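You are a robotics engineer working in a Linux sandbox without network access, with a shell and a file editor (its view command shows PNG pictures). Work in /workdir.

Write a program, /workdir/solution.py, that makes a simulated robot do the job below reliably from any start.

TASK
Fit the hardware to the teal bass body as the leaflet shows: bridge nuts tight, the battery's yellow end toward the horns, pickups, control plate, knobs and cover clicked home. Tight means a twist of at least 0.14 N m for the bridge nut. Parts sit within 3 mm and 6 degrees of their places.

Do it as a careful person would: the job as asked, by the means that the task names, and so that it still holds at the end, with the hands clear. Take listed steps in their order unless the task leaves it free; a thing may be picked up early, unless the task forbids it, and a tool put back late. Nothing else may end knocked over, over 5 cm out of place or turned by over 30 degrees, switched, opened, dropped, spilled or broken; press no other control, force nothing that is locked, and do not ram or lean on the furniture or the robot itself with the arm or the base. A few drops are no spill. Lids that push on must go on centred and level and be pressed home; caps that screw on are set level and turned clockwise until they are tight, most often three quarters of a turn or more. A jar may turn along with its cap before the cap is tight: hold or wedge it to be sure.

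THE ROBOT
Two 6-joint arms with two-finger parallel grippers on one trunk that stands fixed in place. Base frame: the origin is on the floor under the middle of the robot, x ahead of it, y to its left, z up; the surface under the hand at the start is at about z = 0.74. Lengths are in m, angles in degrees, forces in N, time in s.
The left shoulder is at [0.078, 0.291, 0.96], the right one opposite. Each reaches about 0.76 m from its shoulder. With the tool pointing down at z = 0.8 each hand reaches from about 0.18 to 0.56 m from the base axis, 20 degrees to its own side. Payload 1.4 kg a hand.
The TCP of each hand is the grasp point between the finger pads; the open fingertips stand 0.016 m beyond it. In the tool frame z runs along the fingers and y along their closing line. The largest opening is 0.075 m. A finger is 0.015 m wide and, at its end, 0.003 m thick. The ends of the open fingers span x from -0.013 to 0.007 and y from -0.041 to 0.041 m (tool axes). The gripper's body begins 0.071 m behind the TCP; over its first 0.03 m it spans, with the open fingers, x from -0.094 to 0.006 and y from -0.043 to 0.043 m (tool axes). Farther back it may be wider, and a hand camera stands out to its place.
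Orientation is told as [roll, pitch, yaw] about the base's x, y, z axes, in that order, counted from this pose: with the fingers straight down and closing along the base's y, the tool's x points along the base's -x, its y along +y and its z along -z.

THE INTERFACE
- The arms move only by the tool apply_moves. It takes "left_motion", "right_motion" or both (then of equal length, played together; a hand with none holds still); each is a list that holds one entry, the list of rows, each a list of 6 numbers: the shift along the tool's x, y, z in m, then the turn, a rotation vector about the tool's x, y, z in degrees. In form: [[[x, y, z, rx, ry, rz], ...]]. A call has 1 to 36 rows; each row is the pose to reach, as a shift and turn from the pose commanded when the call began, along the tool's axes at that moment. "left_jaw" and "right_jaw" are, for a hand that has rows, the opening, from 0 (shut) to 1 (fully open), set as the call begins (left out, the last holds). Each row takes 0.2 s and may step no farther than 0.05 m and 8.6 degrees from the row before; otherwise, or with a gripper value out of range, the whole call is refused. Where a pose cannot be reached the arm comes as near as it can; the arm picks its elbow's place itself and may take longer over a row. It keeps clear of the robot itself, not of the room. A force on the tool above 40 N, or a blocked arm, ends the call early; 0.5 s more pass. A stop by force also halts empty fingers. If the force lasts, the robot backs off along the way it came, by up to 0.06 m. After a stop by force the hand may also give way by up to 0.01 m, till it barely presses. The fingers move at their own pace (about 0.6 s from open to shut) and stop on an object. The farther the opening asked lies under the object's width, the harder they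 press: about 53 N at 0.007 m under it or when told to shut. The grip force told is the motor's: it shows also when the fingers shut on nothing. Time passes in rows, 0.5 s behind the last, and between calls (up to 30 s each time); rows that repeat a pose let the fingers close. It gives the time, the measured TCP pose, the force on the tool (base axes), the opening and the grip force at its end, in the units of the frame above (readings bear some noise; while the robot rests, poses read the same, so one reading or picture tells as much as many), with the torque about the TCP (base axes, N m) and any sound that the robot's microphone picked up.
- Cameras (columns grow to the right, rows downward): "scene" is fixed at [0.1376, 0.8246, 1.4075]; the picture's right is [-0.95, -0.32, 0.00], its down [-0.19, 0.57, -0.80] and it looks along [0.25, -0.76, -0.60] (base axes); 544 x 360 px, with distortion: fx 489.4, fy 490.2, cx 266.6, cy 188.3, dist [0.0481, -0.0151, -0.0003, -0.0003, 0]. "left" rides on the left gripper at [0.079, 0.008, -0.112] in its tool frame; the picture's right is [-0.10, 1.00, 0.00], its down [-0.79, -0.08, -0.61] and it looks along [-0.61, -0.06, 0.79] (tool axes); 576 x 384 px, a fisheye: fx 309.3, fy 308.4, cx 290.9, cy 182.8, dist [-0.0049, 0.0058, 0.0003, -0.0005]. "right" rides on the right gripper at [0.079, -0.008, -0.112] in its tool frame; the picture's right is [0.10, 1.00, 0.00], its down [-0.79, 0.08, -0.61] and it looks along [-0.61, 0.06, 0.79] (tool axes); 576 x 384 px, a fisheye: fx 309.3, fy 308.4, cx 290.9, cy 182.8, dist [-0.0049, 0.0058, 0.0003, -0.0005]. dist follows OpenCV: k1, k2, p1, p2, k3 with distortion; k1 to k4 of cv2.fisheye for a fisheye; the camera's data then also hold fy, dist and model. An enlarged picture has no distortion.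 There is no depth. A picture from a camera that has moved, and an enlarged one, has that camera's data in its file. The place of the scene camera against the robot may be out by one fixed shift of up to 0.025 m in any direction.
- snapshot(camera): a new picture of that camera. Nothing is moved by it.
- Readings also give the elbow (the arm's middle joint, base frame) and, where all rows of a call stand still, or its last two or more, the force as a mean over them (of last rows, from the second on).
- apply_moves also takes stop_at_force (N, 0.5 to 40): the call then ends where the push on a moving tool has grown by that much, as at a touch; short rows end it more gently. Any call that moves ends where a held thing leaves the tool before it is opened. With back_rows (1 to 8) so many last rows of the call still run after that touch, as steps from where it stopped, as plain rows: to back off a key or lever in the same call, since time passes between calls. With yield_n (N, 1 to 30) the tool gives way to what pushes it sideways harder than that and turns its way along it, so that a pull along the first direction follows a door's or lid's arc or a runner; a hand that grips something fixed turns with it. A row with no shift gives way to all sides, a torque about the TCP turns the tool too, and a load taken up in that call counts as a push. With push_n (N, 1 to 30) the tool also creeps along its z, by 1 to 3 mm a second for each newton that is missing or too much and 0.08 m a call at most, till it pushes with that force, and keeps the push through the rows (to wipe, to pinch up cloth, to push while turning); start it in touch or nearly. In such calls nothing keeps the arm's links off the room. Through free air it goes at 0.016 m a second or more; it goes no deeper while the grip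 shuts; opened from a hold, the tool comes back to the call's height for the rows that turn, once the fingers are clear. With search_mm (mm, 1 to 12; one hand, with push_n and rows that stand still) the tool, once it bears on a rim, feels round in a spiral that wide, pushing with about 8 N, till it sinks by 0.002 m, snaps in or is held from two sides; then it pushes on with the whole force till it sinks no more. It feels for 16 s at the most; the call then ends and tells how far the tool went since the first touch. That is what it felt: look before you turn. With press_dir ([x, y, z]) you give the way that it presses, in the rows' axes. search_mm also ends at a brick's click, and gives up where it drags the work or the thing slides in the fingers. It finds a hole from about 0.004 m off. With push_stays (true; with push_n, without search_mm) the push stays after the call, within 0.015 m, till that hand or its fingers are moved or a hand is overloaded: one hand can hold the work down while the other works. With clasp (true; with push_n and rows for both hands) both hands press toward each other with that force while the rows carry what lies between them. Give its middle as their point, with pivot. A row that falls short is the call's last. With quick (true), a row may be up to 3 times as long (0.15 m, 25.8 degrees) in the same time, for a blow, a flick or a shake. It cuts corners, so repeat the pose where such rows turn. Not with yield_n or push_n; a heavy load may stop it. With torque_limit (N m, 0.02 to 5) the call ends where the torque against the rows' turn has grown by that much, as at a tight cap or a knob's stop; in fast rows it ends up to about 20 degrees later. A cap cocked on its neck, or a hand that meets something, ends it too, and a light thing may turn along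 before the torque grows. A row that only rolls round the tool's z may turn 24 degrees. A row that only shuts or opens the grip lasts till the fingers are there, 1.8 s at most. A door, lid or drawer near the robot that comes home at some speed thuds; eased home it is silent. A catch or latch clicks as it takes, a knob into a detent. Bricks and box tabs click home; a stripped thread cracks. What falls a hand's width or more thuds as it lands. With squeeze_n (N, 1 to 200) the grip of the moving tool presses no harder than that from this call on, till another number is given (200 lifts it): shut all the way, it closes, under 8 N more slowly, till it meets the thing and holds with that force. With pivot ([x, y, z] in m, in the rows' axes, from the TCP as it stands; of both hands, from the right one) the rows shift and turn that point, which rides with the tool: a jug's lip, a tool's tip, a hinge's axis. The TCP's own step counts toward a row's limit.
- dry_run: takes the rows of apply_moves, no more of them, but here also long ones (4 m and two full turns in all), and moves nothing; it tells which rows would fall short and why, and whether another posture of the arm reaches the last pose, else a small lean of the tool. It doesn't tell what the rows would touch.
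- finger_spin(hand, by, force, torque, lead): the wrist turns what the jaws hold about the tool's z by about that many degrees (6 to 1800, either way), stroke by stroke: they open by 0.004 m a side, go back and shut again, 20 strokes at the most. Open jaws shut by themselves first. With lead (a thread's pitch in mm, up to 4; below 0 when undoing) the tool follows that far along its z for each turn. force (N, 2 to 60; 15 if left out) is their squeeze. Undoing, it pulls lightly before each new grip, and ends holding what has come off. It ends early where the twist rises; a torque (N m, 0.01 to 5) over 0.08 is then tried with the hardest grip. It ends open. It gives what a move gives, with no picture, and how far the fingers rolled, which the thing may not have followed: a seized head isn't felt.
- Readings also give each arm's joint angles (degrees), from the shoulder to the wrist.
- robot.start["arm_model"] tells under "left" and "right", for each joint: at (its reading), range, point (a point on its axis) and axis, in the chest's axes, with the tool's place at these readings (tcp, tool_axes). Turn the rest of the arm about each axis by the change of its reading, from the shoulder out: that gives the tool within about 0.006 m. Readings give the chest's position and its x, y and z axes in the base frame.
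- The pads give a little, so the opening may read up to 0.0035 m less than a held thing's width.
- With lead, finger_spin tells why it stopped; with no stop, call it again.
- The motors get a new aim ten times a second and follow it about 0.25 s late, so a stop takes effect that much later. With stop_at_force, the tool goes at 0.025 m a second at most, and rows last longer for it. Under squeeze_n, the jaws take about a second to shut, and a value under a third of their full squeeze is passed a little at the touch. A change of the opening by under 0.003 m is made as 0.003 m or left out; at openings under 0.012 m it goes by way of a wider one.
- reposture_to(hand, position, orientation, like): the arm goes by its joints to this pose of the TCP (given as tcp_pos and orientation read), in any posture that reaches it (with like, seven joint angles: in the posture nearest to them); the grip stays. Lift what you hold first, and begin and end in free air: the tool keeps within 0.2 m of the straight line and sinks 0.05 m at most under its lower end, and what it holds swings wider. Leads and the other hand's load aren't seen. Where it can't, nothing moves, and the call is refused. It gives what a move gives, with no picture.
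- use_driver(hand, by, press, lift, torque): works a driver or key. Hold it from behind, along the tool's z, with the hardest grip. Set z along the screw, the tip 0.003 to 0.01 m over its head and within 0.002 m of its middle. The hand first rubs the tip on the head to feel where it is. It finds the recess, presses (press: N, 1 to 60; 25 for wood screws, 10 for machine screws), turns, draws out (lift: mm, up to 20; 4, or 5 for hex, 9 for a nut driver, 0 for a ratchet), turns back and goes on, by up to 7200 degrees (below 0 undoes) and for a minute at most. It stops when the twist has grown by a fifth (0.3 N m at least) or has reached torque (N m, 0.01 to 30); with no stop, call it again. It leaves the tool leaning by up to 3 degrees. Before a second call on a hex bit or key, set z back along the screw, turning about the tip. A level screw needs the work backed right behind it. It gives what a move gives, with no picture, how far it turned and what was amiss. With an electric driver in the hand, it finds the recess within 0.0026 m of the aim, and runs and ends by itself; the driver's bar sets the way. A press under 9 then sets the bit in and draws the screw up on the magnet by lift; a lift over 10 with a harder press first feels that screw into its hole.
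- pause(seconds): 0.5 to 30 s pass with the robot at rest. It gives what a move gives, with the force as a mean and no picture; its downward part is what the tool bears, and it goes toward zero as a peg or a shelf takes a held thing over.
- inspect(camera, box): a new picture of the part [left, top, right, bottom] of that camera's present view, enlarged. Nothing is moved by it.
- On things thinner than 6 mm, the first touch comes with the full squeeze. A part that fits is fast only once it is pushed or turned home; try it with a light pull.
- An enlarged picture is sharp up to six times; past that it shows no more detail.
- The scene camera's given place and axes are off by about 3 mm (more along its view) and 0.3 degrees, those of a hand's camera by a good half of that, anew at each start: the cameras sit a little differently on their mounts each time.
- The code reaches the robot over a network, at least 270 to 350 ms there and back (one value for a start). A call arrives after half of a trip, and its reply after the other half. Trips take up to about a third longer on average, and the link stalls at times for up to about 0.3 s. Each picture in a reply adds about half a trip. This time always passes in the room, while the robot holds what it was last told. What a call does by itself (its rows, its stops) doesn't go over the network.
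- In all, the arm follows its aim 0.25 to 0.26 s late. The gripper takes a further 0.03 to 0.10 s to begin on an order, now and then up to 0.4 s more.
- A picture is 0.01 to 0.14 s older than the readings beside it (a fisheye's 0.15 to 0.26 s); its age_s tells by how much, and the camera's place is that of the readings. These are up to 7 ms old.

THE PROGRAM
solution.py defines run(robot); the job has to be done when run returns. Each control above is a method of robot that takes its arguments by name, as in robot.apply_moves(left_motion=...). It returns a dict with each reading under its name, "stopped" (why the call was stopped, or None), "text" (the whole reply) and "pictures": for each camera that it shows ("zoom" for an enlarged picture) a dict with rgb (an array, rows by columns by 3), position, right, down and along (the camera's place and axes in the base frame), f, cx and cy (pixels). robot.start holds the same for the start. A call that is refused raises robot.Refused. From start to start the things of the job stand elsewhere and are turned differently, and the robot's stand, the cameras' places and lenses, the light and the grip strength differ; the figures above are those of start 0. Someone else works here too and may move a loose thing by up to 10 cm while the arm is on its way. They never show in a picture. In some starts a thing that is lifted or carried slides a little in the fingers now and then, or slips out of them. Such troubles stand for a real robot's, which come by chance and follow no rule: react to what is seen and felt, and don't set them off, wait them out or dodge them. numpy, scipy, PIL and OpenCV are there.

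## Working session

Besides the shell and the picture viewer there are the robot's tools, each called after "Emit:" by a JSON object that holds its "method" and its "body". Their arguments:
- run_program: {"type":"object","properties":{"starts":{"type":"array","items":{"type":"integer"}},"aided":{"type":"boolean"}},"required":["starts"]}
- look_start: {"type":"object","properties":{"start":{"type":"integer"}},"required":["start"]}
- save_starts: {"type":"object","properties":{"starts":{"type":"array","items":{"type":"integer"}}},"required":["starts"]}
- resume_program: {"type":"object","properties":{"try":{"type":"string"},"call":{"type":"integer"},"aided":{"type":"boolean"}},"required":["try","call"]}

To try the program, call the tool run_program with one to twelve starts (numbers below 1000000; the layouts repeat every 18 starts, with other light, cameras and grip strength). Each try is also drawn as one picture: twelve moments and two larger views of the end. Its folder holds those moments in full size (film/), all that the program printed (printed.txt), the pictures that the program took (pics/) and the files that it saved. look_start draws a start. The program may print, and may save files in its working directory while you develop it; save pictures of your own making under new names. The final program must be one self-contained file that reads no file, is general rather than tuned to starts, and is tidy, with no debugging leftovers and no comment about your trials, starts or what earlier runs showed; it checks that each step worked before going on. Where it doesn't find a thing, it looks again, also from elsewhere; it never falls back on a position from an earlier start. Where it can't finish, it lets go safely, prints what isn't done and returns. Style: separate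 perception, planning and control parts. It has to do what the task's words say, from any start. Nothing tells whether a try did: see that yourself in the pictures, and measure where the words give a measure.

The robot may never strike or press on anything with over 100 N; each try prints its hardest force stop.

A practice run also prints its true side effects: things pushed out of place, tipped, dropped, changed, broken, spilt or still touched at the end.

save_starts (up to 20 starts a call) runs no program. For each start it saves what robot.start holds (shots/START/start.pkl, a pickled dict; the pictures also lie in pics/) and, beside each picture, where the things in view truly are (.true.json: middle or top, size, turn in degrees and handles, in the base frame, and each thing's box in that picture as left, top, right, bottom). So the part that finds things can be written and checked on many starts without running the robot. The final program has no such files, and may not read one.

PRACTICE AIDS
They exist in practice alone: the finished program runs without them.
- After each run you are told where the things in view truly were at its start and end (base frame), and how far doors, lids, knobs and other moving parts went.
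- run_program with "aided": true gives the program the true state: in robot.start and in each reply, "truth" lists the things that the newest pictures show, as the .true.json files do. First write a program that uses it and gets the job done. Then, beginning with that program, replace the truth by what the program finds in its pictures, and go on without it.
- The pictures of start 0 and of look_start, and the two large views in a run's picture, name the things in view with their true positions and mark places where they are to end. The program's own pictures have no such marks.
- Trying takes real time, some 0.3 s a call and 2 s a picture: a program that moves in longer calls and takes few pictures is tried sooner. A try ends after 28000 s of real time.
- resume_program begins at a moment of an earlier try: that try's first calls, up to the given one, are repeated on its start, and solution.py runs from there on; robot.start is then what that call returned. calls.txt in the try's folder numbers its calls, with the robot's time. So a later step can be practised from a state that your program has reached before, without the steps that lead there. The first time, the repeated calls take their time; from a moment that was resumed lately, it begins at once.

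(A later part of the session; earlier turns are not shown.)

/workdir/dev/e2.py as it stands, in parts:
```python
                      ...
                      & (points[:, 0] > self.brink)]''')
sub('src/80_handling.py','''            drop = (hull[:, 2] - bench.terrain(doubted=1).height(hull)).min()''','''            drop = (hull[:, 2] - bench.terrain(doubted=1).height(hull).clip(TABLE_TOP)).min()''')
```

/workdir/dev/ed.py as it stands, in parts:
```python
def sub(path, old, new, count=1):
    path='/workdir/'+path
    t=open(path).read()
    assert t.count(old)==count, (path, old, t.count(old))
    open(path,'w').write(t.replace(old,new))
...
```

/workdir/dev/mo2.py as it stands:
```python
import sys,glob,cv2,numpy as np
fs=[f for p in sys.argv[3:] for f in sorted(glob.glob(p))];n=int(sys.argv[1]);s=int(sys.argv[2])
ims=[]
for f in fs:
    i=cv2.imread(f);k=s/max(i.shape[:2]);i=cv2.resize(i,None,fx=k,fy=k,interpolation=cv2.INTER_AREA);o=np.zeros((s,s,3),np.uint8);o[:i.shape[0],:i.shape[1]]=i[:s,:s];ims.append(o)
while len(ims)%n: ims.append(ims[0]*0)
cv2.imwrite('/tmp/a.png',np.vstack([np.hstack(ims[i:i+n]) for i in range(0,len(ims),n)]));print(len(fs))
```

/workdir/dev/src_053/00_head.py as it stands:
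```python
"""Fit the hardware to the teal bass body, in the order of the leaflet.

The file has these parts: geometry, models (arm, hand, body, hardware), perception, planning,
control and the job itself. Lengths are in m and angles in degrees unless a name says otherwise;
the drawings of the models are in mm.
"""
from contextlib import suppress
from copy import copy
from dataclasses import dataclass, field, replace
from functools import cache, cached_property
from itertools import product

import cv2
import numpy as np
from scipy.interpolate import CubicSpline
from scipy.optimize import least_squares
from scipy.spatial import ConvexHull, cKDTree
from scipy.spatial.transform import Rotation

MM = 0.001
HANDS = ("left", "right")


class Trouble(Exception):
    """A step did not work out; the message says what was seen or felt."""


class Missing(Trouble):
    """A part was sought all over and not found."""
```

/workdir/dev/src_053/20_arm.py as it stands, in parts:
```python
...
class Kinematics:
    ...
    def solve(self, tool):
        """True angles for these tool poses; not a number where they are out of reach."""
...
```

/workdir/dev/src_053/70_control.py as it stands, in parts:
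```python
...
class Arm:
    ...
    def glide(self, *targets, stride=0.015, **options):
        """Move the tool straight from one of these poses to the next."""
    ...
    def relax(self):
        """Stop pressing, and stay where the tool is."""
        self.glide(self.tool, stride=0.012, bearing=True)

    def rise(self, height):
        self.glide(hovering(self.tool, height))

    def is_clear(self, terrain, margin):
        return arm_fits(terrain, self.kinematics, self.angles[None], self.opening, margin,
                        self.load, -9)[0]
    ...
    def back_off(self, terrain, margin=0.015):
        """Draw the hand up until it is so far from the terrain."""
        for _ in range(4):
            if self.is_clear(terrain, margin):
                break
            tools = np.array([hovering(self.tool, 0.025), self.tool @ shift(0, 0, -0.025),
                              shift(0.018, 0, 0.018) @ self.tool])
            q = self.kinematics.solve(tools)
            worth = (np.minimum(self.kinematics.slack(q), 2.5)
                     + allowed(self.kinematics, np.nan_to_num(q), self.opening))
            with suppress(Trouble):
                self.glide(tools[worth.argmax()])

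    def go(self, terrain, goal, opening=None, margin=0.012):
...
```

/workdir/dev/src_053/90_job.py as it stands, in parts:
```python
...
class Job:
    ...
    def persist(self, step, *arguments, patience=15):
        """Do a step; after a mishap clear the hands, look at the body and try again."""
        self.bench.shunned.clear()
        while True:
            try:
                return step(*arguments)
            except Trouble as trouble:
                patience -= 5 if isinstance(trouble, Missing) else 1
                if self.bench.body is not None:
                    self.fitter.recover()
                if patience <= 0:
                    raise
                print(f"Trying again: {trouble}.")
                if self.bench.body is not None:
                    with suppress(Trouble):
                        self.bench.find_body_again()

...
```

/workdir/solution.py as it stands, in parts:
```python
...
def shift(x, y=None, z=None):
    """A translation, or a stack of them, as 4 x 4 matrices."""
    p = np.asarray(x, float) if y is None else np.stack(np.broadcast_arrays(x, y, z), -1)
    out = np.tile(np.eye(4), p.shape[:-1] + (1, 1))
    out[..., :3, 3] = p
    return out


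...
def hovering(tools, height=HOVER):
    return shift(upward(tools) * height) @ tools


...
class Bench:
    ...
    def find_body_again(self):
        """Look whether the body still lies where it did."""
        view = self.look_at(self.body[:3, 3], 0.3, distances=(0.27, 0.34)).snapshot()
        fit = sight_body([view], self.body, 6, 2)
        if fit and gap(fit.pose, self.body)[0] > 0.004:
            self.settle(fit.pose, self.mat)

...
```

```bash
cd /workdir/dev && cat > /tmp/e.py <<'E'
from ed import *
sub('src/70_control.py','''    def rise(self, height):
        self.glide(hovering(self.tool, height))
''','''    def rise(self, height):
        """Draw the hand up, or back along its fingers if the arm does not reach that high."""
        tools = np.array([hovering(self.tool, height), self.tool @ shift(0, 0, -height)])
        self.glide(tools[np.isfinite(self.kinematics.solve(tools)).all(1).argmax()])
''')
sub('src/00_head.py','''    """A part was sought all over and not found."""
''','''    """A part was sought all over and not found."""


# Pictures that show nothing usable can also leave a fit with empty or singular data.
MISHAPS = (Trouble, ValueError, IndexError)
''')
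sub('src/90_job.py','''            except Trouble as trouble:
                patience''','''            except MISHAPS as trouble:
                patience''')
sub('src/90_job.py','''                    with suppress(Trouble):
                        self.bench.find_body_again()''','''                    with suppress(*MISHAPS):
                        self.bench.find_body_again()''')
sub('src/90_job.py','''    except Trouble as trouble:
        print(f"Stopped''','''    except MISHAPS as trouble:
        print(f"Stopped''')
sub('src/80_handling.py','''            with suppress(Trouble):
                hold.arm.relax()
                hold.arm.back_off''','''            with suppress(*MISHAPS):
                hold.arm.relax()
                hold.arm.back_off''')
E
PYTHONPATH=. python3 /tmp/e.py; cd ..; python3 dev/names.py; grep -n "def solve" -A42 src/20_arm.py | head -70; python3 dev/build.py final && python3 -m py_compile solution.py && cp solution.py dev/final_v2.py && grep -nE "open\(|pickle|/workdir|truth|imwrite|imread" solution.py; wc -l solution.py
```

```text
undefined {}
unused []
unused attrs []
long []
41:    def solve(self, tool):
42-        """True angles for these tool poses; not a number where they are out of reach."""
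43-        tool = inverse(self.foot) @ tool @ inverse(self.hand)
44-        x, z = tool[..., :3, 0], tool[..., :3, 2]
45-        pivot = tool[..., :3, 3] - self.CRANK * x - self.PALM * z
46-        azimuth = np.arctan2(pivot[..., 1], pivot[..., 0])
47-        out = np.stack([np.cos(azimuth), np.sin(azimuth), 0 * azimuth], -1)
48-        across = np.cross(Z, out)
49-        pitch = np.arctan2((z * out).sum(-1), z[..., 2]) % (2 * np.pi)
50-        a = (pivot * out).sum(-1) - self.HUB - self.WRIST * np.sin(pitch)
51-        b = pivot[..., 2] - self.WRIST * np.cos(pitch)
52-        fore = np.hypot(self.FORE, self.KINK)
53-        cosine = (a * a + b * b - self.UPPER ** 2 - fore ** 2) / (2 * self.UPPER * fore)
54-        bend = np.arccos(np.where(np.abs(cosine) < 1, cosine, np.nan))
55-        shoulder = np.arctan2(a, b) - np.arctan2(fore * np.sin(bend),
56-                                                 self.UPPER + fore * np.cos(bend))
57-        elbow = bend + np.arctan2(self.KINK, self.FORE)
58-        yaw = np.arcsin(np.clip((z * across).sum(-1), -1, 1))
59-        zero = out * np.cos(pitch)[..., None] - Z * np.sin(pitch)[..., None]
60-        roll = np.arctan2((x * np.cross(z, zero)).sum(-1), (x * zero).sum(-1))
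61-        s = self.side
62-        return np.degrees(np.stack([-s * azimuth, shoulder, elbow, pitch - shoulder - elbow,
63-                                    np.pi / 2 + s * yaw, -s * roll], -1))
64-
65-    def pressing(self, tools, points, force):
66-        """The angles to aim at, so that the soft joints press each tool down at its point."""
67-        q, local = self.solve(tools), apply(inverse(tools), points[:, None])
68-        moved = self.forward(q[:, None] + 0.01 * np.eye(6))[..., 2, :]
69-        sunk = points[:, 2:] - (moved[..., :3] * local).sum(-1) - moved[..., 3]
70-        return q + force * sunk / np.radians(0.01) / self.STIFFNESS
71-
72-    def error(self, q):
73-        """True angles less their readings."""
74-        q = np.radians(np.asarray(q, float))
75-        wrist = 0.12 * np.sin(q[..., 1:4].sum(-1))
76-        elbow = wrist + 0.48 * np.sin(q[..., 1] + q[..., 2] - np.arctan2(self.KINK, self.FORE))
77-        shoulder = elbow + 0.85 * np.sin(q[..., 1])
78-        out = np.zeros(q.shape) + self.offset
79-        out[..., 1:4] += self.sag * np.stack([shoulder, elbow, wrist], -1)
80-        return out
81-
82-    def reading(self, q):
83-        """What the joints read at these true angles."""
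3502 solution.py
```

Emit:
{"method": "run_program", "body": {"starts": [150,151,152,153,154,155,156,157,158,159,160,161]}}

```text
start 150: the program ran to its end; ended at 2372 s after 1076 calls; force stops 0; side effects: none; picture: runs/054_start150/film.png
truly, at the start (base frame, m): bass body middle [0.337, 0.056, 0.782], turned 88.0 degrees; bass bridge middle [0.361, 0.342, 0.757], turned -53.0 degrees; string saddle middle [0.497, 0.372, 0.762], turned -57.0 degrees; string saddle middle [0.553, 0.35, 0.762], turned -29.0 degrees; string saddle middle [0.466, 0.43, 0.747], turned -179.0 degrees; string saddle middle [0.531, 0.267, 0.762], turned -118.0 degrees; bass battery middle [0.51, -0.23, 0.765], turned -88.0 degrees; wide pickup middle [0.259, -0.234, 0.768], turned 105.0 degrees; slim pickup middle [0.266, -0.314, 0.762], turned 138.0 degrees; bridge nut middle [0.458, 0.373, 0.759], turned -68.0 degrees; bridge nut middle [0.19, 0.383, 0.751], turned 42.0 degrees; control plate middle [0.394, -0.284, 0.77], turned -88.0 degrees; dome knob middle [0.46, -0.248, 0.761], turned -179.0 degrees; dome knob middle [0.353, -0.29, 0.761], turned -99.0 degrees; dome knob middle [0.606, -0.293, 0.761], turned -100.0 degrees; battery cover middle [0.525, -0.302, 0.758], turned -137.0 degrees
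truly, at the end (base frame, m): bass body middle [0.337, 0.056, 0.782], turned 88.0 degrees; bass bridge middle [0.329, -0.09, 0.797], turned 88.0 degrees; string saddle middle [0.319, -0.078, 0.806], turned -92.0 degrees; string saddle middle [0.301, -0.077, 0.806], turned -93.0 degrees; string saddle middle [0.357, -0.08, 0.806], turned 88.0 degrees; string saddle middle [0.338, -0.079, 0.806], turned -92.0 degrees; wide pickup middle [0.332, 0.002, 0.788], turned 88.0 degrees; slim pickup middle [0.335, 0.082, 0.788], turned -92.0 degrees; bridge nut middle [0.275, -0.076, 0.81], turned -26.0 degrees; bridge nut middle [0.383, -0.08, 0.81], turned -69.0 degrees; control plate middle [0.431, -0.032, 0.791], turned -92.0 degrees; dome knob middle [0.43, -0.072, 0.807], turned -88.0 degrees; plectrum tin middle [0.228, -0.43, 0.748], turned -84.0 degrees; mailer left front ear middle [0.216, -0.6, 0.741], turned to -0.0 degrees (shut 90.0, open 0.0); tuner box middle [0.333, -0.428, 0.749], turned -3.0 degrees; mailer left inner wall middle [0.313, -0.526, 0.741], turned to 0.0 degrees (shut 90.0, open 0.0)
truly, parts that move: mailer left front ear turns from 90 (shut) to 0 (open) degrees: -0 at the start, -0 to -0 on the way, -0 at the end; mailer left inner wall turns from 90 (shut) to 0 (open) degrees: 0 at the start, 0 to 0 on the way, 0 at the end
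All hardware is fitted.

start 151: the program ran to its end; ended at 2905 s after 1241 calls; force stops 0; side effects: none; picture: runs/054_start151/film.png
truly, at the start (base frame, m): bass body middle [0.343, -0.024, 0.782], turned -90.0 degrees; bass bridge middle [0.389, 0.278, 0.757], turned -6.0 degrees; string saddle middle [0.168, 0.158, 0.747], turned 90.0 degrees; string saddle middle [0.535, 0.273, 0.762], turned -147.0 degrees; string saddle middle [0.224, 0.387, 0.748], turned 48.0 degrees; string saddle middle [0.443, 0.245, 0.762], turned -90.0 degrees; bass battery middle [0.495, -0.303, 0.765], turned 43.0 degrees; wide pickup middle [0.263, -0.29, 0.768], turned -90.0 degrees; slim pickup middle [0.291, -0.366, 0.762], turned -24.0 degrees; bridge nut middle [0.444, 0.375, 0.751], turned -172.0 degrees; bridge nut middle [0.492, 0.301, 0.759], turned 168.0 degrees; control plate middle [0.36, -0.33, 0.77], turned -90.0 degrees; dome knob middle [0.548, -0.281, 0.761], turned 51.0 degrees; dome knob middle [0.561, -0.372, 0.761], turned 74.0 degrees; dome knob middle [0.402, -0.4, 0.761], turned -123.0 degrees; battery cover middle [0.502, -0.417, 0.758], turned 123.0 degrees
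truly, at the end (base frame, m): bass body middle [0.344, -0.023, 0.782], turned -90.0 degrees; bass bridge middle [0.347, 0.122, 0.797], turned -90.0 degrees; string saddle middle [0.375, 0.111, 0.806], turned -90.0 degrees; string saddle middle [0.318, 0.111, 0.806], turned -90.0 degrees; string saddle middle [0.356, 0.111, 0.806], turned -90.0 degrees; string saddle middle [0.337, 0.111, 0.806], turned -91.0 degrees; wide pickup middle [0.347, 0.03, 0.788], turned -90.0 degrees; slim pickup middle [0.346, -0.05, 0.788], turned 90.0 degrees; bridge nut middle [0.401, 0.11, 0.81], turned -48.0 degrees; bridge nut middle [0.293, 0.11, 0.81], turned 14.0 degrees; battery cover middle [0.442, 0.05, 0.798], turned -90.0 degrees; plectrum tin middle [0.228, -0.48, 0.748], turned -84.0 degrees; tuner box middle [0.333, -0.478, 0.749], turned -3.0 degrees; mailer left inner wall middle [0.313, -0.576, 0.741], turned to 0.0 degrees (shut 90.0, open 0.0); mailer left front ear middle [0.217, -0.65, 0.741], turned to -0.0 degrees (shut 90.0, open 0.0); mailer left wall top middle [0.313, -0.61, 0.741], turned to 0.0 degrees (shut 90.0, open 0.0)
truly, parts that move: mailer left inner wall turns from 90 (shut) to 0 (open) degrees: 0 at the start, 0 to 0 on the way, 0 at the end; mailer left front ear turns from 90 (shut) to 0 (open) degrees: -0 at the start, -0 to -0 on the way, -0 at the end; mailer left wall top turns from 90 (shut) to 0 (open) degrees: 0 at the start, 0 to 0 on the way, 0 at the end
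Trying again: the left hand is held up on its way down.
All hardware is fitted.

start 152: the program ran to its end; ended at 3273 s after 1499 calls; force stops 0; side effects: none; picture: runs/054_start152/film.png
truly, at the start (base frame, m): bass body middle [0.393, -0.124, 0.782], turned -90.0 degrees; bass bridge middle [0.328, 0.148, 0.757], turned -90.0 degrees; string saddle middle [0.591, 0.209, 0.762], turned -92.0 degrees; string saddle middle [0.22, -0.057, 0.747], turned 118.0 degrees; string saddle middle [0.448, 0.264, 0.762], turned 167.0 degrees; string saddle middle [0.599, 0.155, 0.762], turned -38.0 degrees; bass battery middle [0.584, -0.395, 0.765], turned 50.0 degrees; wide pickup middle [0.242, -0.385, 0.768], turned -174.0 degrees; slim pickup middle [0.274, -0.502, 0.762], turned -135.0 degrees; bridge nut middle [0.261, 0.259, 0.759], turned -58.0 degrees; bridge nut middle [0.427, 0.143, 0.759], turned 173.0 degrees; control plate middle [0.435, -0.43, 0.766], turned 84.0 degrees; dome knob middle [0.482, -0.357, 0.761], turned 92.0 degrees; dome knob middle [0.552, -0.453, 0.761], turned -50.0 degrees; dome knob middle [0.368, -0.491, 0.761], turned 47.0 degrees; battery cover middle [0.539, -0.518, 0.757], turned 122.0 degrees
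truly, at the end (base frame, m): bass body middle [0.393, -0.124, 0.782], turned -90.0 degrees; bass bridge middle [0.395, 0.022, 0.797], turned -90.0 degrees; string saddle middle [0.386, 0.01, 0.806], turned -89.0 degrees; string saddle middle [0.404, 0.011, 0.806], turned -90.0 degrees; string saddle middle [0.367, 0.011, 0.806], turned 91.0 degrees; string saddle middle [0.424, 0.011, 0.806], turned -90.0 degrees; wide pickup middle [0.396, -0.07, 0.788], turned -90.0 degrees; slim pickup middle [0.396, -0.15, 0.788], turned 89.0 degrees; bridge nut middle [0.342, 0.01, 0.81], turned -5.0 degrees; bridge nut middle [0.45, 0.01, 0.81], turned -55.0 degrees; control plate middle [0.296, -0.04, 0.791], turned -90.0 degrees; dome knob middle [0.296, -0.04, 0.807], turned -59.0 degrees; dome knob middle [0.296, 0.0, 0.807], turned -5.0 degrees; dome knob middle [0.296, -0.08, 0.807], turned -89.0 degrees; battery cover middle [0.491, -0.05, 0.798], turned -90.0 degrees; plectrum tin middle [0.278, -0.58, 0.748], turned -84.0 degrees
Trying again: the left arm was stopped: stopped in row 6 (left hand): the held thing left the tool; the commanded pose is now the measured one.
Trying again: the saddle is not in its seat.
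Trying again: the saddle does not enter its seat.
All hardware is fitted.

start 153: the program ran to its end; ended at 2563 s after 1135 calls; force stops 0; side effects: none; picture: runs/054_start153/film.png
truly, at the start (base frame, m): bass body middle [0.393, -0.024, 0.782], turned -90.0 degrees; bass bridge middle [0.305, 0.275, 0.757], turned 87.0 degrees; string saddle middle [0.216, 0.074, 0.747], turned -87.0 degrees; string saddle middle [0.473, 0.301, 0.762], turned 168.0 degrees; string saddle middle [0.289, 0.338, 0.762], turned -146.0 degrees; string saddle middle [0.493, 0.245, 0.762], turned -90.0 degrees; bass battery middle [0.597, -0.287, 0.765], turned -134.0 degrees; wide pickup middle [0.313, -0.29, 0.768], turned -90.0 degrees; slim pickup middle [0.223, -0.22, 0.756], turned -178.0 degrees; bridge nut middle [0.289, 0.218, 0.759], turned -24.0 degrees; bridge nut middle [0.535, 0.277, 0.759], turned -177.0 degrees; control plate middle [0.41, -0.33, 0.77], turned -90.0 degrees; dome knob middle [0.525, -0.281, 0.761], turned 33.0 degrees; dome knob middle [0.242, -0.338, 0.761], turned -159.0 degrees; dome knob middle [0.282, -0.383, 0.761], turned 67.0 degrees; battery cover middle [0.607, -0.363, 0.758], turned -21.0 degrees
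truly, at the end (base frame, m): bass body middle [0.393, -0.024, 0.782], turned -90.0 degrees; bass bridge middle [0.397, 0.121, 0.797], turned -90.0 degrees; string saddle middle [0.425, 0.11, 0.806], turned 90.0 degrees; string saddle middle [0.369, 0.11, 0.806], turned 90.0 degrees; string saddle middle [0.387, 0.111, 0.806], turned -90.0 degrees; string saddle middle [0.406, 0.111, 0.806], turned -90.0 degrees; wide pickup middle [0.396, 0.03, 0.788], turned -90.0 degrees; slim pickup middle [0.396, -0.05, 0.788], turned 90.0 degrees; bridge nut middle [0.45, 0.11, 0.81], turned 34.0 degrees; bridge nut middle [0.342, 0.11, 0.81], turned 125.0 degrees; battery cover middle [0.491, 0.05, 0.798], turned 90.0 degrees; plectrum tin middle [0.278, -0.48, 0.748], turned -84.0 degrees; tuner box middle [0.383, -0.478, 0.749], turned -3.0 degrees; mailer left inner wall middle [0.363, -0.576, 0.741], turned to 0.0 degrees (shut 90.0, open 0.0); mailer left front ear middle [0.266, -0.65, 0.741], turned to -0.0 degrees (shut 90.0, open 0.0); mailer left wall top middle [0.363, -0.61, 0.741], turned to 0.0 degrees (shut 90.0, open 0.0)
truly, parts that move: mailer left inner wall turns from 90 (shut) to 0 (open) degrees: 0 at the start, 0 to 0 on the way, 0 at the end; mailer left front ear turns from 90 (shut) to 0 (open) degrees: -0 at the start, -0 to -0 on the way, -0 at the end; mailer left wall top turns from 90 (shut) to 0 (open) degrees: 0 at the start, 0 to 0 on the way, 0 at the end
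All hardware is fitted.

start 154: the program ran to its end; ended at 2784 s after 1255 calls; force stops 0; side effects: none; picture: runs/054_start154/film.png
truly, at the start (base frame, m): bass body middle [0.393, -0.024, 0.782], turned -90.0 degrees; bass bridge middle [0.328, 0.248, 0.757], turned -90.0 degrees; string saddle middle [0.432, 0.385, 0.747], turned 9.0 degrees; string saddle middle [0.582, 0.339, 0.762], turned -170.0 degrees; string saddle middle [0.463, 0.305, 0.762], turned -120.0 degrees; string saddle middle [0.589, 0.235, 0.762], turned 23.0 degrees; bass battery middle [0.513, -0.271, 0.765], turned 101.0 degrees; wide pickup middle [0.313, -0.29, 0.768], turned -90.0 degrees; slim pickup middle [0.506, -0.399, 0.762], turned -114.0 degrees; bridge nut middle [0.436, 0.207, 0.759], turned -11.0 degrees; bridge nut middle [0.306, 0.314, 0.759], turned -40.0 degrees; control plate middle [0.41, -0.33, 0.77], turned -90.0 degrees; dome knob middle [0.452, -0.254, 0.761], turned 51.0 degrees; dome knob middle [0.21, -0.265, 0.749], turned 3.0 degrees; dome knob middle [0.267, -0.425, 0.749], turned 8.0 degrees; battery cover middle [0.579, -0.336, 0.758], turned 6.0 degrees
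truly, at the end (base frame, m): bass body middle [0.393, -0.024, 0.782], turned -90.0 degrees; bass bridge middle [0.397, 0.122, 0.797], turned -90.0 degrees; string saddle middle [0.407, 0.111, 0.806], turned -90.0 degrees; string saddle middle [0.387, 0.111, 0.806], turned 90.0 degrees; string saddle middle [0.369, 0.111, 0.806], turned -90.0 degrees; string saddle middle [0.425, 0.11, 0.806], turned -90.0 degrees; wide pickup middle [0.396, 0.03, 0.788], turned -90.0 degrees; slim pickup middle [0.396, -0.05, 0.788], turned 90.0 degrees; bridge nut middle [0.45, 0.11, 0.81], turned -48.0 degrees; bridge nut middle [0.342, 0.11, 0.81], turned -34.0 degrees; control plate middle [0.296, 0.06, 0.791], turned -90.0 degrees; dome knob middle [0.296, 0.02, 0.807], turned 97.0 degrees; dome knob middle [0.297, 0.1, 0.807], turned 82.0 degrees; dome knob middle [0.296, 0.06, 0.807], turned 121.0 degrees; battery cover middle [0.491, 0.05, 0.798], turned 90.0 degrees; plectrum tin middle [0.278, -0.48, 0.748], turned -84.0 degrees
Trying again: the part does not go down into its seat.
Trying again: a pose is out of reach.
All hardware is fitted.

start 155: the program ran to its end; ended at 6192 s after 3159 calls; force stops 0; side effects: none; picture: runs/054_start155/film.png
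truly, at the start (base frame, m): bass body middle [0.493, -0.074, 0.782], turned -90.0 degrees; bass bridge middle [0.428, 0.198, 0.757], turned -90.0 degrees; string saddle middle [0.422, 0.258, 0.762], turned -136.0 degrees; string saddle middle [0.325, 0.014, 0.753], turned 44.0 degrees; string saddle middle [0.523, 0.244, 0.762], turned 19.0 degrees; string saddle middle [0.572, 0.152, 0.762], turned 130.0 degrees; bass battery middle [0.698, -0.331, 0.765], turned -96.0 degrees; wide pickup middle [0.413, -0.34, 0.768], turned -90.0 degrees; slim pickup middle [0.381, -0.44, 0.762], turned -60.0 degrees; bridge nut middle [0.572, 0.295, 0.759], turned -25.0 degrees; bridge nut middle [0.491, 0.302, 0.759], turned 98.0 degrees; control plate middle [0.597, -0.406, 0.766], turned 100.0 degrees; dome knob middle [0.553, -0.3, 0.761], turned -143.0 degrees; dome knob middle [0.679, -0.389, 0.761], turned 170.0 degrees; dome knob middle [0.445, -0.413, 0.761], turned -146.0 degrees; battery cover middle [0.697, -0.44, 0.758], turned -22.0 degrees
truly, at the end (base frame, m): bass body middle [0.493, -0.074, 0.782], turned -90.0 degrees; bass bridge middle [0.497, 0.07, 0.797], turned -90.0 degrees; string saddle middle [0.422, 0.258, 0.762], turned -136.0 degrees; string saddle middle [0.318, 0.024, 0.747], turned 43.0 degrees; string saddle middle [0.523, 0.244, 0.762], turned 19.0 degrees; string saddle middle [0.576, 0.149, 0.762], turned 131.0 degrees; bass battery middle [0.698, -0.331, 0.765], turned -96.0 degrees; wide pickup middle [0.496, -0.02, 0.788], turned -90.0 degrees; slim pickup middle [0.496, -0.1, 0.788], turned 90.0 degrees; bridge nut middle [0.55, 0.06, 0.81], turned -73.0 degrees; bridge nut middle [0.442, 0.06, 0.81], turned 172.0 degrees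; control plate middle [0.597, -0.406, 0.766], turned 100.0 degrees; dome knob middle [0.553, -0.3, 0.761], turned -143.0 degrees; dome knob middle [0.679, -0.389, 0.761], turned 170.0 degrees; dome knob middle [0.445, -0.413, 0.761], turned -146.0 degrees; battery cover middle [0.697, -0.44, 0.758], turned -22.0 degrees
Trying again: the left arm was stopped: stopped in row 6 (left hand): the held thing left the tool; the commanded pose is now the measured one.
Trying again: the bridge is not in its seat.
Trying again: the saddle does not enter its seat.
Trying again: the saddle does not enter its seat.
Trying again: the saddle does not enter its seat.
Trying again: the saddle does not enter its seat.
Trying again: the saddle does not enter its seat.
Trying again: the saddle does not enter its seat.
Trying again: the saddle does not enter its seat.
Trying again: the saddle does not enter its seat.
Trying again: the saddle does not enter its seat.
Trying again: the saddle does not enter its seat.
Trying again: the saddle does not enter its seat.
Trying again: the left hand is held up on its way down.
Trying again: the saddle does not enter its seat.
Trying again: the saddle does not enter its seat.
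Stopped: the saddle does not enter its seat.
Not done: saddle, saddle, saddle, saddle, control plate, knob, knob, knob, battery, battery cover.

start 156: the program ran to its end; ended at 3020 s after 1309 calls; force stops 0; side effects: none; picture: runs/054_start156/film.png
truly, at the start (base frame, m): bass body middle [0.443, 0.026, 0.782], turned -90.0 degrees; bass bridge middle [0.632, 0.352, 0.757], turned 158.0 degrees; string saddle middle [0.432, 0.404, 0.762], turned -50.0 degrees; string saddle middle [0.278, 0.194, 0.75], turned -94.0 degrees; string saddle middle [0.444, 0.289, 0.762], turned 60.0 degrees; string saddle middle [0.579, 0.252, 0.762], turned 13.0 degrees; bass battery middle [0.677, -0.246, 0.765], turned 60.0 degrees; wide pickup middle [0.363, -0.24, 0.768], turned -90.0 degrees; slim pickup middle [0.334, -0.322, 0.762], turned -83.0 degrees; bridge nut middle [0.483, 0.308, 0.759], turned 42.0 degrees; bridge nut middle [0.375, 0.303, 0.759], turned -59.0 degrees; control plate middle [0.46, -0.28, 0.77], turned -90.0 degrees; dome knob middle [0.52, -0.225, 0.761], turned -90.0 degrees; dome knob middle [0.425, -0.394, 0.749], turned 150.0 degrees; dome knob middle [0.588, -0.335, 0.761], turned -34.0 degrees; battery cover middle [0.67, -0.341, 0.758], turned -98.0 degrees
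truly, at the end (base frame, m): bass body middle [0.443, 0.026, 0.782], turned -90.0 degrees; bass bridge middle [0.447, 0.172, 0.797], turned -90.0 degrees; string saddle middle [0.437, 0.161, 0.806], turned -90.0 degrees; string saddle middle [0.456, 0.161, 0.806], turned -91.0 degrees; string saddle middle [0.475, 0.161, 0.806], turned 90.0 degrees; string saddle middle [0.419, 0.161, 0.806], turned -90.0 degrees; wide pickup middle [0.446, 0.08, 0.788], turned -90.0 degrees; slim pickup middle [0.446, 0.0, 0.788], turned -90.0 degrees; bridge nut middle [0.5, 0.16, 0.81], turned 95.0 degrees; bridge nut middle [0.392, 0.16, 0.81], turned -106.0 degrees; control plate middle [0.346, 0.11, 0.791], turned -90.0 degrees; dome knob middle [0.346, 0.11, 0.807], turned -145.0 degrees; dome knob middle [0.346, 0.15, 0.807], turned 27.0 degrees; battery cover middle [0.541, 0.1, 0.798], turned -90.0 degrees; plectrum tin middle [0.328, -0.43, 0.748], turned -84.0 degrees; mailer left front ear middle [0.316, -0.6, 0.741], turned to -0.0 degrees (shut 90.0, open 0.0)
truly, parts that move: mailer left front ear turns from 90 (shut) to 0 (open) degrees: -0 at the start, -0 to -0 on the way, -0 at the end
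Trying again: the wide pickup does not lie as it did.
Trying again: the bridge does not lie as it did.
All hardware is fitted.

start 157: the program ran to its end; ended at 2683 s after 1213 calls; force stops 0; side effects: none; picture: runs/054_start157/film.png
truly, at the start (base frame, m): bass body middle [0.446, -0.08, 0.782], turned -94.0 degrees; bass bridge middle [0.399, 0.195, 0.757], turned -94.0 degrees; string saddle middle [0.554, 0.243, 0.762], turned 95.0 degrees; string saddle middle [0.336, 0.293, 0.762], turned -92.0 degrees; string saddle middle [0.595, 0.244, 0.762], turned 80.0 degrees; string saddle middle [0.656, 0.15, 0.762], turned 46.0 degrees; bass battery middle [0.557, -0.354, 0.765], turned -4.0 degrees; wide pickup middle [0.358, -0.376, 0.768], turned -89.0 degrees; slim pickup middle [0.658, -0.411, 0.762], turned -159.0 degrees; bridge nut middle [0.295, 0.188, 0.747], turned -107.0 degrees; bridge nut middle [0.479, 0.324, 0.751], turned -14.0 degrees; control plate middle [0.356, -0.469, 0.766], turned -156.0 degrees; dome knob middle [0.506, -0.336, 0.761], turned -94.0 degrees; dome knob middle [0.276, -0.382, 0.761], turned -177.0 degrees; dome knob middle [0.497, -0.47, 0.761], turned -119.0 degrees; battery cover middle [0.461, -0.338, 0.758], turned 85.0 degrees
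truly, at the end (base frame, m): bass body middle [0.446, -0.08, 0.782], turned -94.0 degrees; bass bridge middle [0.458, 0.064, 0.797], turned -94.0 degrees; string saddle middle [0.467, 0.053, 0.806], turned 86.0 degrees; string saddle middle [0.449, 0.054, 0.806], turned -94.0 degrees; string saddle middle [0.429, 0.055, 0.806], turned 85.0 degrees; string saddle middle [0.486, 0.051, 0.806], turned 86.0 degrees; bass battery middle [0.548, -0.014, 0.785], turned -93.0 degrees; wide pickup middle [0.452, -0.027, 0.788], turned -94.0 degrees; slim pickup middle [0.447, -0.107, 0.788], turned -93.0 degrees; bridge nut middle [0.404, 0.057, 0.81], turned 116.0 degrees; bridge nut middle [0.511, 0.05, 0.81], turned -129.0 degrees; control plate middle [0.354, 0.01, 0.791], turned -94.0 degrees; dome knob middle [0.354, 0.01, 0.807], turned -49.0 degrees; dome knob middle [0.357, 0.05, 0.807], turned 1.0 degrees; dome knob middle [0.352, -0.03, 0.807], turned -62.0 degrees; battery cover middle [0.548, -0.013, 0.798], turned 86.0 degrees
Trying again: the left hand is held up on its way down.
Trying again: the saddle is not in its seat.
All hardware is fitted.

start 158: the program ran to its end; ended at 3790 s after 1756 calls; force stops 0; side effects: none; picture: runs/054_start158/film.png
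truly, at the start (base frame, m): bass body middle [0.357, -0.069, 0.782], turned -90.0 degrees; bass bridge middle [0.294, 0.203, 0.757], turned -90.0 degrees; string saddle middle [0.181, 0.147, 0.748], turned 51.0 degrees; string saddle middle [0.427, 0.267, 0.762], turned 22.0 degrees; string saddle middle [0.436, 0.298, 0.762], turned 158.0 degrees; string saddle middle [0.425, 0.156, 0.762], turned -67.0 degrees; bass battery middle [0.516, -0.353, 0.765], turned 4.0 degrees; wide pickup middle [0.249, -0.345, 0.768], turned -83.0 degrees; slim pickup middle [0.275, -0.415, 0.768], turned -90.0 degrees; bridge nut middle [0.265, 0.283, 0.759], turned -23.0 degrees; bridge nut middle [0.35, 0.288, 0.759], turned 73.0 degrees; control plate middle [0.372, -0.376, 0.77], turned -90.0 degrees; dome knob middle [0.579, -0.328, 0.761], turned 11.0 degrees; dome knob middle [0.57, -0.44, 0.761], turned -174.0 degrees; dome knob middle [0.446, -0.373, 0.761], turned 140.0 degrees; battery cover middle [0.47, -0.464, 0.757], turned -46.0 degrees
truly, at the end (base frame, m): bass body middle [0.357, -0.069, 0.782], turned -90.0 degrees; bass bridge middle [0.362, 0.076, 0.797], turned -90.0 degrees; string saddle middle [0.372, 0.066, 0.806], turned 89.0 degrees; string saddle middle [0.39, 0.065, 0.806], turned -91.0 degrees; string saddle middle [0.352, 0.065, 0.806], turned -90.0 degrees; string saddle middle [0.333, 0.065, 0.806], turned -90.0 degrees; wide pickup middle [0.36, -0.015, 0.788], turned -90.0 degrees; slim pickup middle [0.36, -0.095, 0.788], turned -91.0 degrees; bridge nut middle [0.307, 0.065, 0.81], turned 29.0 degrees; bridge nut middle [0.415, 0.064, 0.81], turned 47.0 degrees; battery cover middle [0.456, 0.004, 0.798], turned 90.0 degrees;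 plectrum tin middle [0.228, -0.53, 0.748], turned -84.0 degrees; tuner box middle [0.333, -0.528, 0.749], turned -3.0 degrees; mailer left inner wall middle [0.313, -0.626, 0.741], turned to 0.0 degrees (shut 90.0, open 0.0); mailer left wall top middle [0.313, -0.66, 0.741], turned to 0.0 degrees (shut 90.0, open 0.0); mailer left front ear middle [0.216, -0.7, 0.741], turned to -0.0 degrees (shut 90.0, open 0.0)
truly, parts that move: mailer left inner wall turns from 90 (shut) to 0 (open) degrees: 0 at the start, 0 to 0 on the way, 0 at the end; mailer left wall top turns from 90 (shut) to 0 (open) degrees: 0 at the start, 0 to 0 on the way, 0 at the end; mailer left front ear turns from 90 (shut) to 0 (open) degrees: -0 at the start, -0 to -0 on the way, -0 at the end
Trying again: the left arm was stopped: stopped in row 11 (left hand): the held thing left the tool; the commanded pose is now the measured one.
Trying again: the saddle does not show in the fingers.
Trying again: the saddle does not show in the fingers.
Trying again: the saddle does not show in the fingers.
Trying again: the saddle does not come down on the rim of its seat.
Trying again: the saddle does not come down on the rim of its seat.
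Trying again: the saddle does not come down on the rim of its seat.
Trying again: the saddle is not in its seat.
Trying again: the saddle is not in its seat.
Trying again: the right arm was stopped: stopped in row 6 (right hand): the held thing left the tool; the commanded pose is now the measured one.
All hardware is fitted.

start 159: the program ran to its end; ended at 2522 s after 1175 calls; force stops 0; side effects: none; picture: runs/054_start159/film.png
truly, at the start (base frame, m): bass body middle [0.343, -0.024, 0.782], turned -90.0 degrees; bass bridge middle [0.294, 0.239, 0.757], turned 105.0 degrees; string saddle middle [0.179, 0.371, 0.75], turned -143.0 degrees; string saddle middle [0.371, 0.33, 0.762], turned -80.0 degrees; string saddle middle [0.441, 0.343, 0.762], turned -45.0 degrees; string saddle middle [0.407, 0.244, 0.762], turned -54.0 degrees; bass battery middle [0.566, -0.321, 0.765], turned 98.0 degrees; wide pickup middle [0.227, -0.272, 0.768], turned 81.0 degrees; slim pickup middle [0.262, -0.337, 0.762], turned 115.0 degrees; bridge nut middle [0.281, 0.315, 0.759], turned -150.0 degrees; bridge nut middle [0.487, 0.348, 0.759], turned 67.0 degrees; control plate middle [0.363, -0.346, 0.766], turned 73.0 degrees; dome knob middle [0.474, -0.288, 0.761], turned 143.0 degrees; dome knob middle [0.42, -0.33, 0.761], turned -90.0 degrees; dome knob middle [0.42, -0.385, 0.761], turned -90.0 degrees; battery cover middle [0.571, -0.407, 0.758], turned -163.0 degrees
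truly, at the end (base frame, m): bass body middle [0.343, -0.024, 0.782], turned -90.0 degrees; bass bridge middle [0.347, 0.121, 0.797], turned -90.0 degrees; string saddle middle [0.318, 0.11, 0.806], turned -90.0 degrees; string saddle middle [0.357, 0.11, 0.806], turned -90.0 degrees; string saddle middle [0.376, 0.11, 0.806], turned -90.0 degrees; string saddle middle [0.338, 0.11, 0.806], turned -90.0 degrees; wide pickup middle [0.346, 0.03, 0.788], turned 90.0 degrees; slim pickup middle [0.346, -0.05, 0.788], turned -90.0 degrees; bridge nut middle [0.4, 0.11, 0.81], turned 74.0 degrees; bridge nut middle [0.292, 0.11, 0.81], turned -34.0 degrees; battery cover middle [0.441, 0.05, 0.798], turned -91.0 degrees; plectrum tin middle [0.228, -0.48, 0.748], turned -84.0 degrees; tuner box middle [0.333, -0.478, 0.749], turned -3.0 degrees; mailer left inner wall middle [0.313, -0.576, 0.741], turned to 0.0 degrees (shut 90.0, open 0.0); mailer left wall top middle [0.313, -0.61, 0.741], turned to 0.0 degrees (shut 90.0, open 0.0); mailer left front ear middle [0.216, -0.65, 0.741], turned to -0.0 degrees (shut 90.0, open 0.0)
truly, parts that move: mailer left inner wall turns from 90 (shut) to 0 (open) degrees: 0 at the start, 0 to 0 on the way, 0 at the end; mailer left wall top turns from 90 (shut) to 0 (open) degrees: 0 at the start, 0 to 0 on the way, 0 at the end; mailer left outer wall turns from 90 (shut) to 0 (open) degrees: 0 at the start, 0 to 0 on the way, 0 at the end; mailer left back ear turns from 90 (shut) to 0 (open) degrees: 0 at the start, 0 to 0 on the way, 0 at the end; mailer left lid wing turns from 90 (shut) to 0 (open) degrees: 0 at the start, 0 to 0 on the way, 0 at the end; mailer left front ear turns from 90 (shut) to 0 (open) degrees: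 -0 at the start, -0 to -0 on the way, -0 at the end
Trying again: the slim pickup does not lie as it did.
Trying again: the slim pickup does not lie as it did.
All hardware is fitted.

start 160: the program ran to its end; ended at 2728 s after 1202 calls; force stops 0; side effects: none; picture: runs/054_start160/film.png
truly, at the start (base frame, m): bass body middle [0.443, -0.024, 0.782], turned -90.0 degrees; bass bridge middle [0.378, 0.248, 0.757], turned -90.0 degrees; string saddle middle [0.644, 0.273, 0.762], turned 60.0 degrees; string saddle middle [0.59, 0.291, 0.762], turned 31.0 degrees; string saddle middle [0.619, 0.358, 0.762], turned 3.0 degrees; string saddle middle [0.657, 0.242, 0.762], turned 178.0 degrees; bass battery middle [0.541, -0.266, 0.765], turned -180.0 degrees; wide pickup middle [0.363, -0.29, 0.768], turned -90.0 degrees; slim pickup middle [0.389, -0.385, 0.762], turned -127.0 degrees; bridge nut middle [0.49, 0.205, 0.759], turned 17.0 degrees; bridge nut middle [0.267, 0.104, 0.751], turned -98.0 degrees; control plate middle [0.461, -0.319, 0.766], turned -91.0 degrees; dome knob middle [0.632, -0.311, 0.761], turned 118.0 degrees; dome knob middle [0.511, -0.379, 0.761], turned 100.0 degrees; dome knob middle [0.65, -0.438, 0.749], turned 9.0 degrees; battery cover middle [0.578, -0.37, 0.758], turned -90.0 degrees
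truly, at the end (base frame, m): bass body middle [0.444, -0.023, 0.782], turned -90.0 degrees; bass bridge middle [0.447, 0.121, 0.797], turned -90.0 degrees; string saddle middle [0.437, 0.11, 0.806], turned 90.0 degrees; string saddle middle [0.418, 0.11, 0.806], turned 90.0 degrees; string saddle middle [0.476, 0.11, 0.806], turned -90.0 degrees; string saddle middle [0.457, 0.11, 0.806], turned 90.0 degrees; wide pickup middle [0.446, 0.03, 0.788], turned -90.0 degrees; slim pickup middle [0.446, -0.05, 0.788], turned -90.0 degrees; bridge nut middle [0.393, 0.11, 0.81], turned 46.0 degrees; bridge nut middle [0.501, 0.11, 0.81], turned -32.0 degrees; control plate middle [0.347, 0.06, 0.791], turned -91.0 degrees; dome knob middle [0.347, 0.1, 0.807], turned 177.0 degrees; dome knob middle [0.347, 0.06, 0.807], turned -6.0 degrees; dome knob middle [0.346, 0.02, 0.807], turned 38.0 degrees; battery cover middle [0.542, 0.05, 0.798], turned -90.0 degrees; plectrum tin middle [0.328, -0.48, 0.748], turned -84.0 degrees
Trying again: the saddle does not lie as it did.
Trying again: the control plate is not in the fingers as it should be.
All hardware is fitted.

start 161: the program ran to its end; ended at 2532 s after 1136 calls; force stops 0; side effects: none; picture: runs/054_start161/film.png
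truly, at the start (base frame, m): bass body middle [0.331, 0.072, 0.782], turned -89.0 degrees; bass bridge middle [0.213, 0.326, 0.757], turned 92.0 degrees; string saddle middle [0.475, 0.44, 0.762], turned -21.0 degrees; string saddle middle [0.296, 0.42, 0.762], turned -122.0 degrees; string saddle middle [0.481, 0.393, 0.762], turned -125.0 degrees; string saddle middle [0.474, 0.344, 0.762], turned -158.0 degrees; bass battery middle [0.537, -0.214, 0.765], turned 179.0 degrees; wide pickup middle [0.234, -0.213, 0.768], turned -56.0 degrees; slim pickup middle [0.278, -0.288, 0.762], turned -124.0 degrees; bridge nut middle [0.351, 0.415, 0.759], turned -28.0 degrees; bridge nut middle [0.363, 0.301, 0.759], turned 79.0 degrees; control plate middle [0.352, -0.234, 0.77], turned -89.0 degrees; dome knob middle [0.454, -0.208, 0.761], turned -160.0 degrees; dome knob middle [0.56, -0.271, 0.761], turned -94.0 degrees; dome knob middle [0.399, -0.368, 0.749], turned 98.0 degrees; battery cover middle [0.47, -0.273, 0.758], turned -89.0 degrees
truly, at the end (base frame, m): bass body middle [0.331, 0.072, 0.782], turned -89.0 degrees; bass bridge middle [0.333, 0.217, 0.797], turned -89.0 degrees; string saddle middle [0.361, 0.207, 0.806], turned -89.0 degrees; string saddle middle [0.304, 0.206, 0.806], turned -90.0 degrees; string saddle middle [0.343, 0.207, 0.806], turned -89.0 degrees; string saddle middle [0.324, 0.206, 0.806], turned 90.0 degrees; wide pickup middle [0.333, 0.126, 0.788], turned -90.0 degrees; slim pickup middle [0.334, 0.046, 0.788], turned 90.0 degrees; bridge nut middle [0.279, 0.205, 0.81], turned -122.0 degrees; bridge nut middle [0.387, 0.206, 0.81], turned -71.0 degrees; control plate middle [0.233, 0.155, 0.791], turned -90.0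 degrees; dome knob middle [0.233, 0.195, 0.807], turned -129.0 degrees; dome knob middle [0.233, 0.155, 0.807], turned 135.0 degrees; dome knob middle [0.233, 0.115, 0.807], turned -119.0 degrees; plectrum tin middle [0.228, -0.38, 0.748], turned -84.0 degrees; mailer left front ear middle [0.216, -0.55, 0.741], turned to -0.0 degrees (shut 90.0, open 0.0)
truly, parts that move: mailer left front ear turns from 90 (shut) to 0 (open) degrees: -0 at the start, -0 to -0 on the way, -0 at the end
All hardware is fitted.
```

```bash
cd /workdir; ls runs/054_start155/pics | grep png | sort -n | awk '{printf "%s ",$0}' | sed 's/.png//g; s/_zoom/z/g; s/_left/L/g; s/_right/R/g' | cut -c1-2600
```

```text
000L 000R 000_scene 001L 006z 008z 010L 013L 017L 021L 025L 028L 030L 036z 038z 039R 043R 047R 051R 055R 058R 060R 063R 065R 068R 072R 076R 078R 080R 085L 088L 091L 093L 097z 100z 103z 106z 108z 110z 113z 116z 118z 121z 124z 127z 129z 132z 134z 137z 139z 141z 145z 147z 149z 152z 156z 159z 161z 164z 167z 169z 171z 174z 177z 179z 181z 182R 184z 185R 189z 194z 196z 200z 206z 220z 222z 223R 225z 226R 229z 230R 233z 238z 241z 252z 261z 264z 268z 274z 286z 288z 289L 291z 292L 295z 303z 312R 315z 317z 319z 325R 327z 328R 331z 332R 334z 335R 337R 344L 346L 348z 350z 352z 354z 357z 358L 360z 361L 364z 369z 371z 381z 387z 389z 393z 397z 405z 408z 410z 412z 413L 415z 416L 418z 419L 422z 428z 430z 434z 441z 448z 456z 458z 553z 555z 556L 559z 560L 562z 563L 566z 572z 574z 578z 583z 590z 599z 601z 725z 727z 728L 730z 731L 734z 742z 744z 752z 757z 764z 771z 778z 784z 791z 798z 805z 813z 820z 827z 832z 838z 845z 852z 859z 865z 871z 878z 885z 890z 900R 904z 905L 908z 909L 913z 920z 922z 926z 930z 938z 945z 952z 958z 965z 971z 978z 985z 991z 998z 1004z 1011z 1018z 1025z 1032z 1039z 1046z 1052z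 1059z 1065z 1076R 1080z 1081L 1083z 1084L 1087z 1092z 1094z 1100z 1104z 1111z 1118z 1125z 1132z 1139z 1145z 1153z 1160z 1167z 1174z 1181z 1187z 1194z 1201z 1208z 1214z 1221z 1228z 1236z 1242z 1253R 1257z 1258L 1260z 1261L 1264z 1270z 1272z 1276z 1281z 1288z 1295z 1302z 1309z 1317z 1323z 1330z 1337z 1344z 1351z 1358z 1363z 1369z 1376z 1383z 1390z 1397z 1405z 1412z 1418z 1428R 1432z 1433L 1435z 1436L 1439z 1446z 1448z 1455z 1461z 1468z 1475z 1482z 1488z 1495z 1503z 1510z 1517z 1524z 1531z 1538z 1544z 1551z 1558z 1565z 1570z 1577z 1584z 1591z 1597z 1610R 1615z 1616L 1619z 1620L 1623z 1629z 1631z 1637z 1643z 1650z 1657z 1664z 1671z 1678z 1683z 1690z 1697z 1705z 1712z 1719z 1725z 1731z 1738z 1745z 1752z 1759z 1765z 1772z 1778z 1788R 1792z 1793L 1796z 1797L 1801z 1808z 1810z 1814z 1819z 1826z 1833z 1840z 1847z 1854z 1859z 1866z 1872z 1878z 1884z 1891z 1898z 1905z 1912z 1919z 1927z 1934z 1940z 1947z 1953z 1966R 1971z 1972L 1975z 1976L 1980z 1986z 1988z 1994z 2000z 2007z 2014z 2021z 2028z 2034z 2042z 2049z 2055z 2062z 2069z 2076z 2082z 2089z 2096z 2103z 2110z 2117z 2124z 2131z 2137z 2148R 2152z 2153L 2156z 2157L 2161z 2170z 2172z 2179z 2185z 2192z 2199z 2206z 2213z 2220z 2226z 2233z 2240z 2247z 2254z 2261z 2268z 2275z 2282z 2289z 2296z 2303z 2311z 2318z 2323z 2334R 2338z 2339L 2342z 2343L 2347z 2354z 2356z 2362z 2367z 2374z 2381z 2388z 2395z 2402z 2408z 2415z 2422z 2429z 2435z 2442z 2450z 2457z 2464z 2471z 2478z 2485z 2491z 2498z 2504z 2515R 2519z 2520L 2523z 2524L 2528z 2536z 2538z 2545z 2
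```

View /workdir/runs/054_start155/film.png

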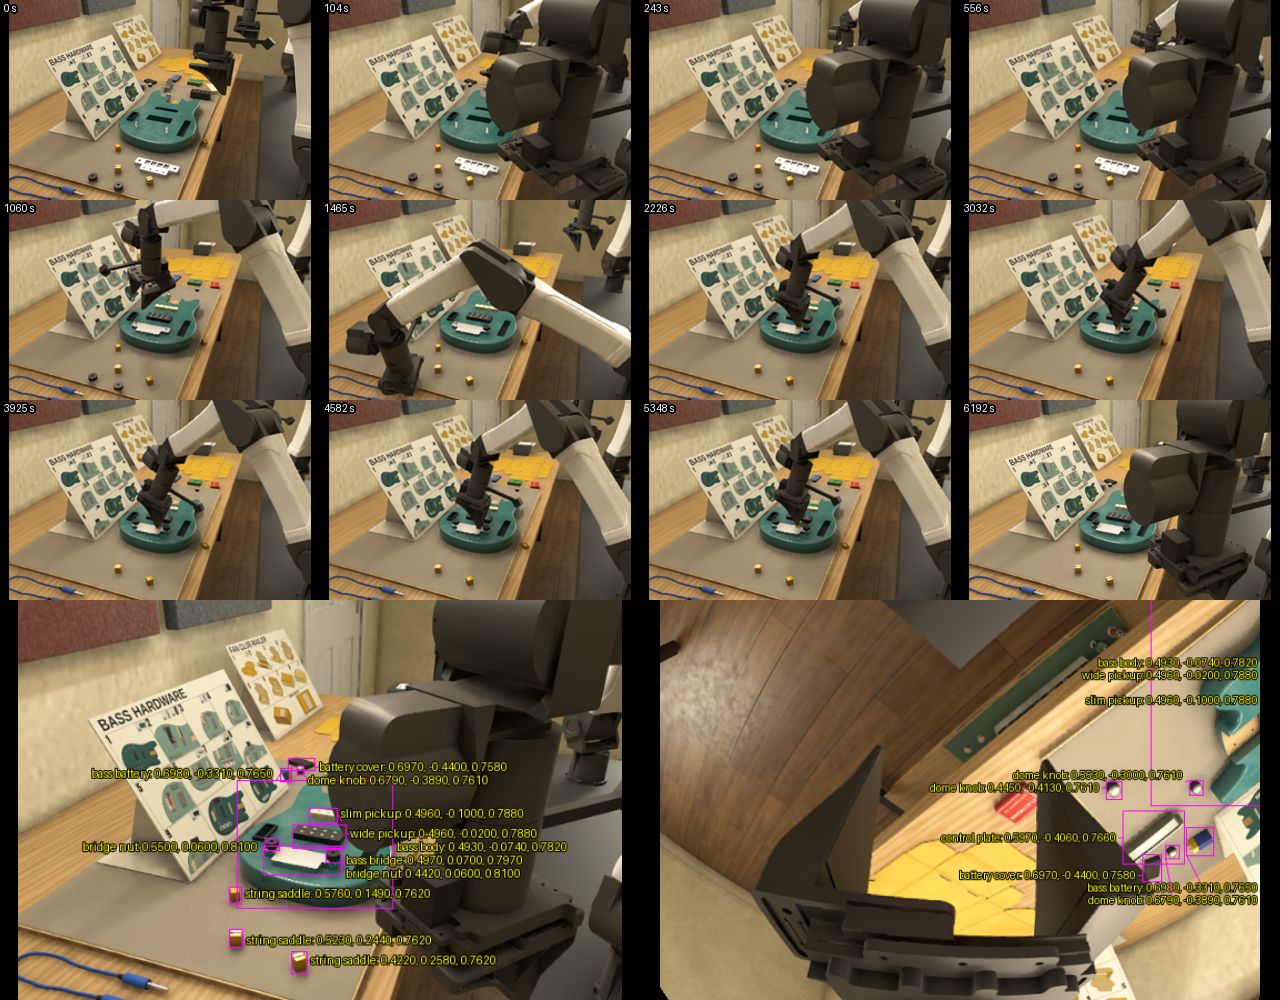

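```bash
cd /workdir/runs/054_start155/pics && python3 ../../../dev/mo2.py 4 380 286_zoom.png 295_zoom.png 303_zoom.png 315_zoom.png 327_zoom.png 348_zoom.png 357_zoom.png 360_zoom.png 369_zoom.png 381_zoom.png 410_zoom.png 757_zoom.png
```

```text
12
```

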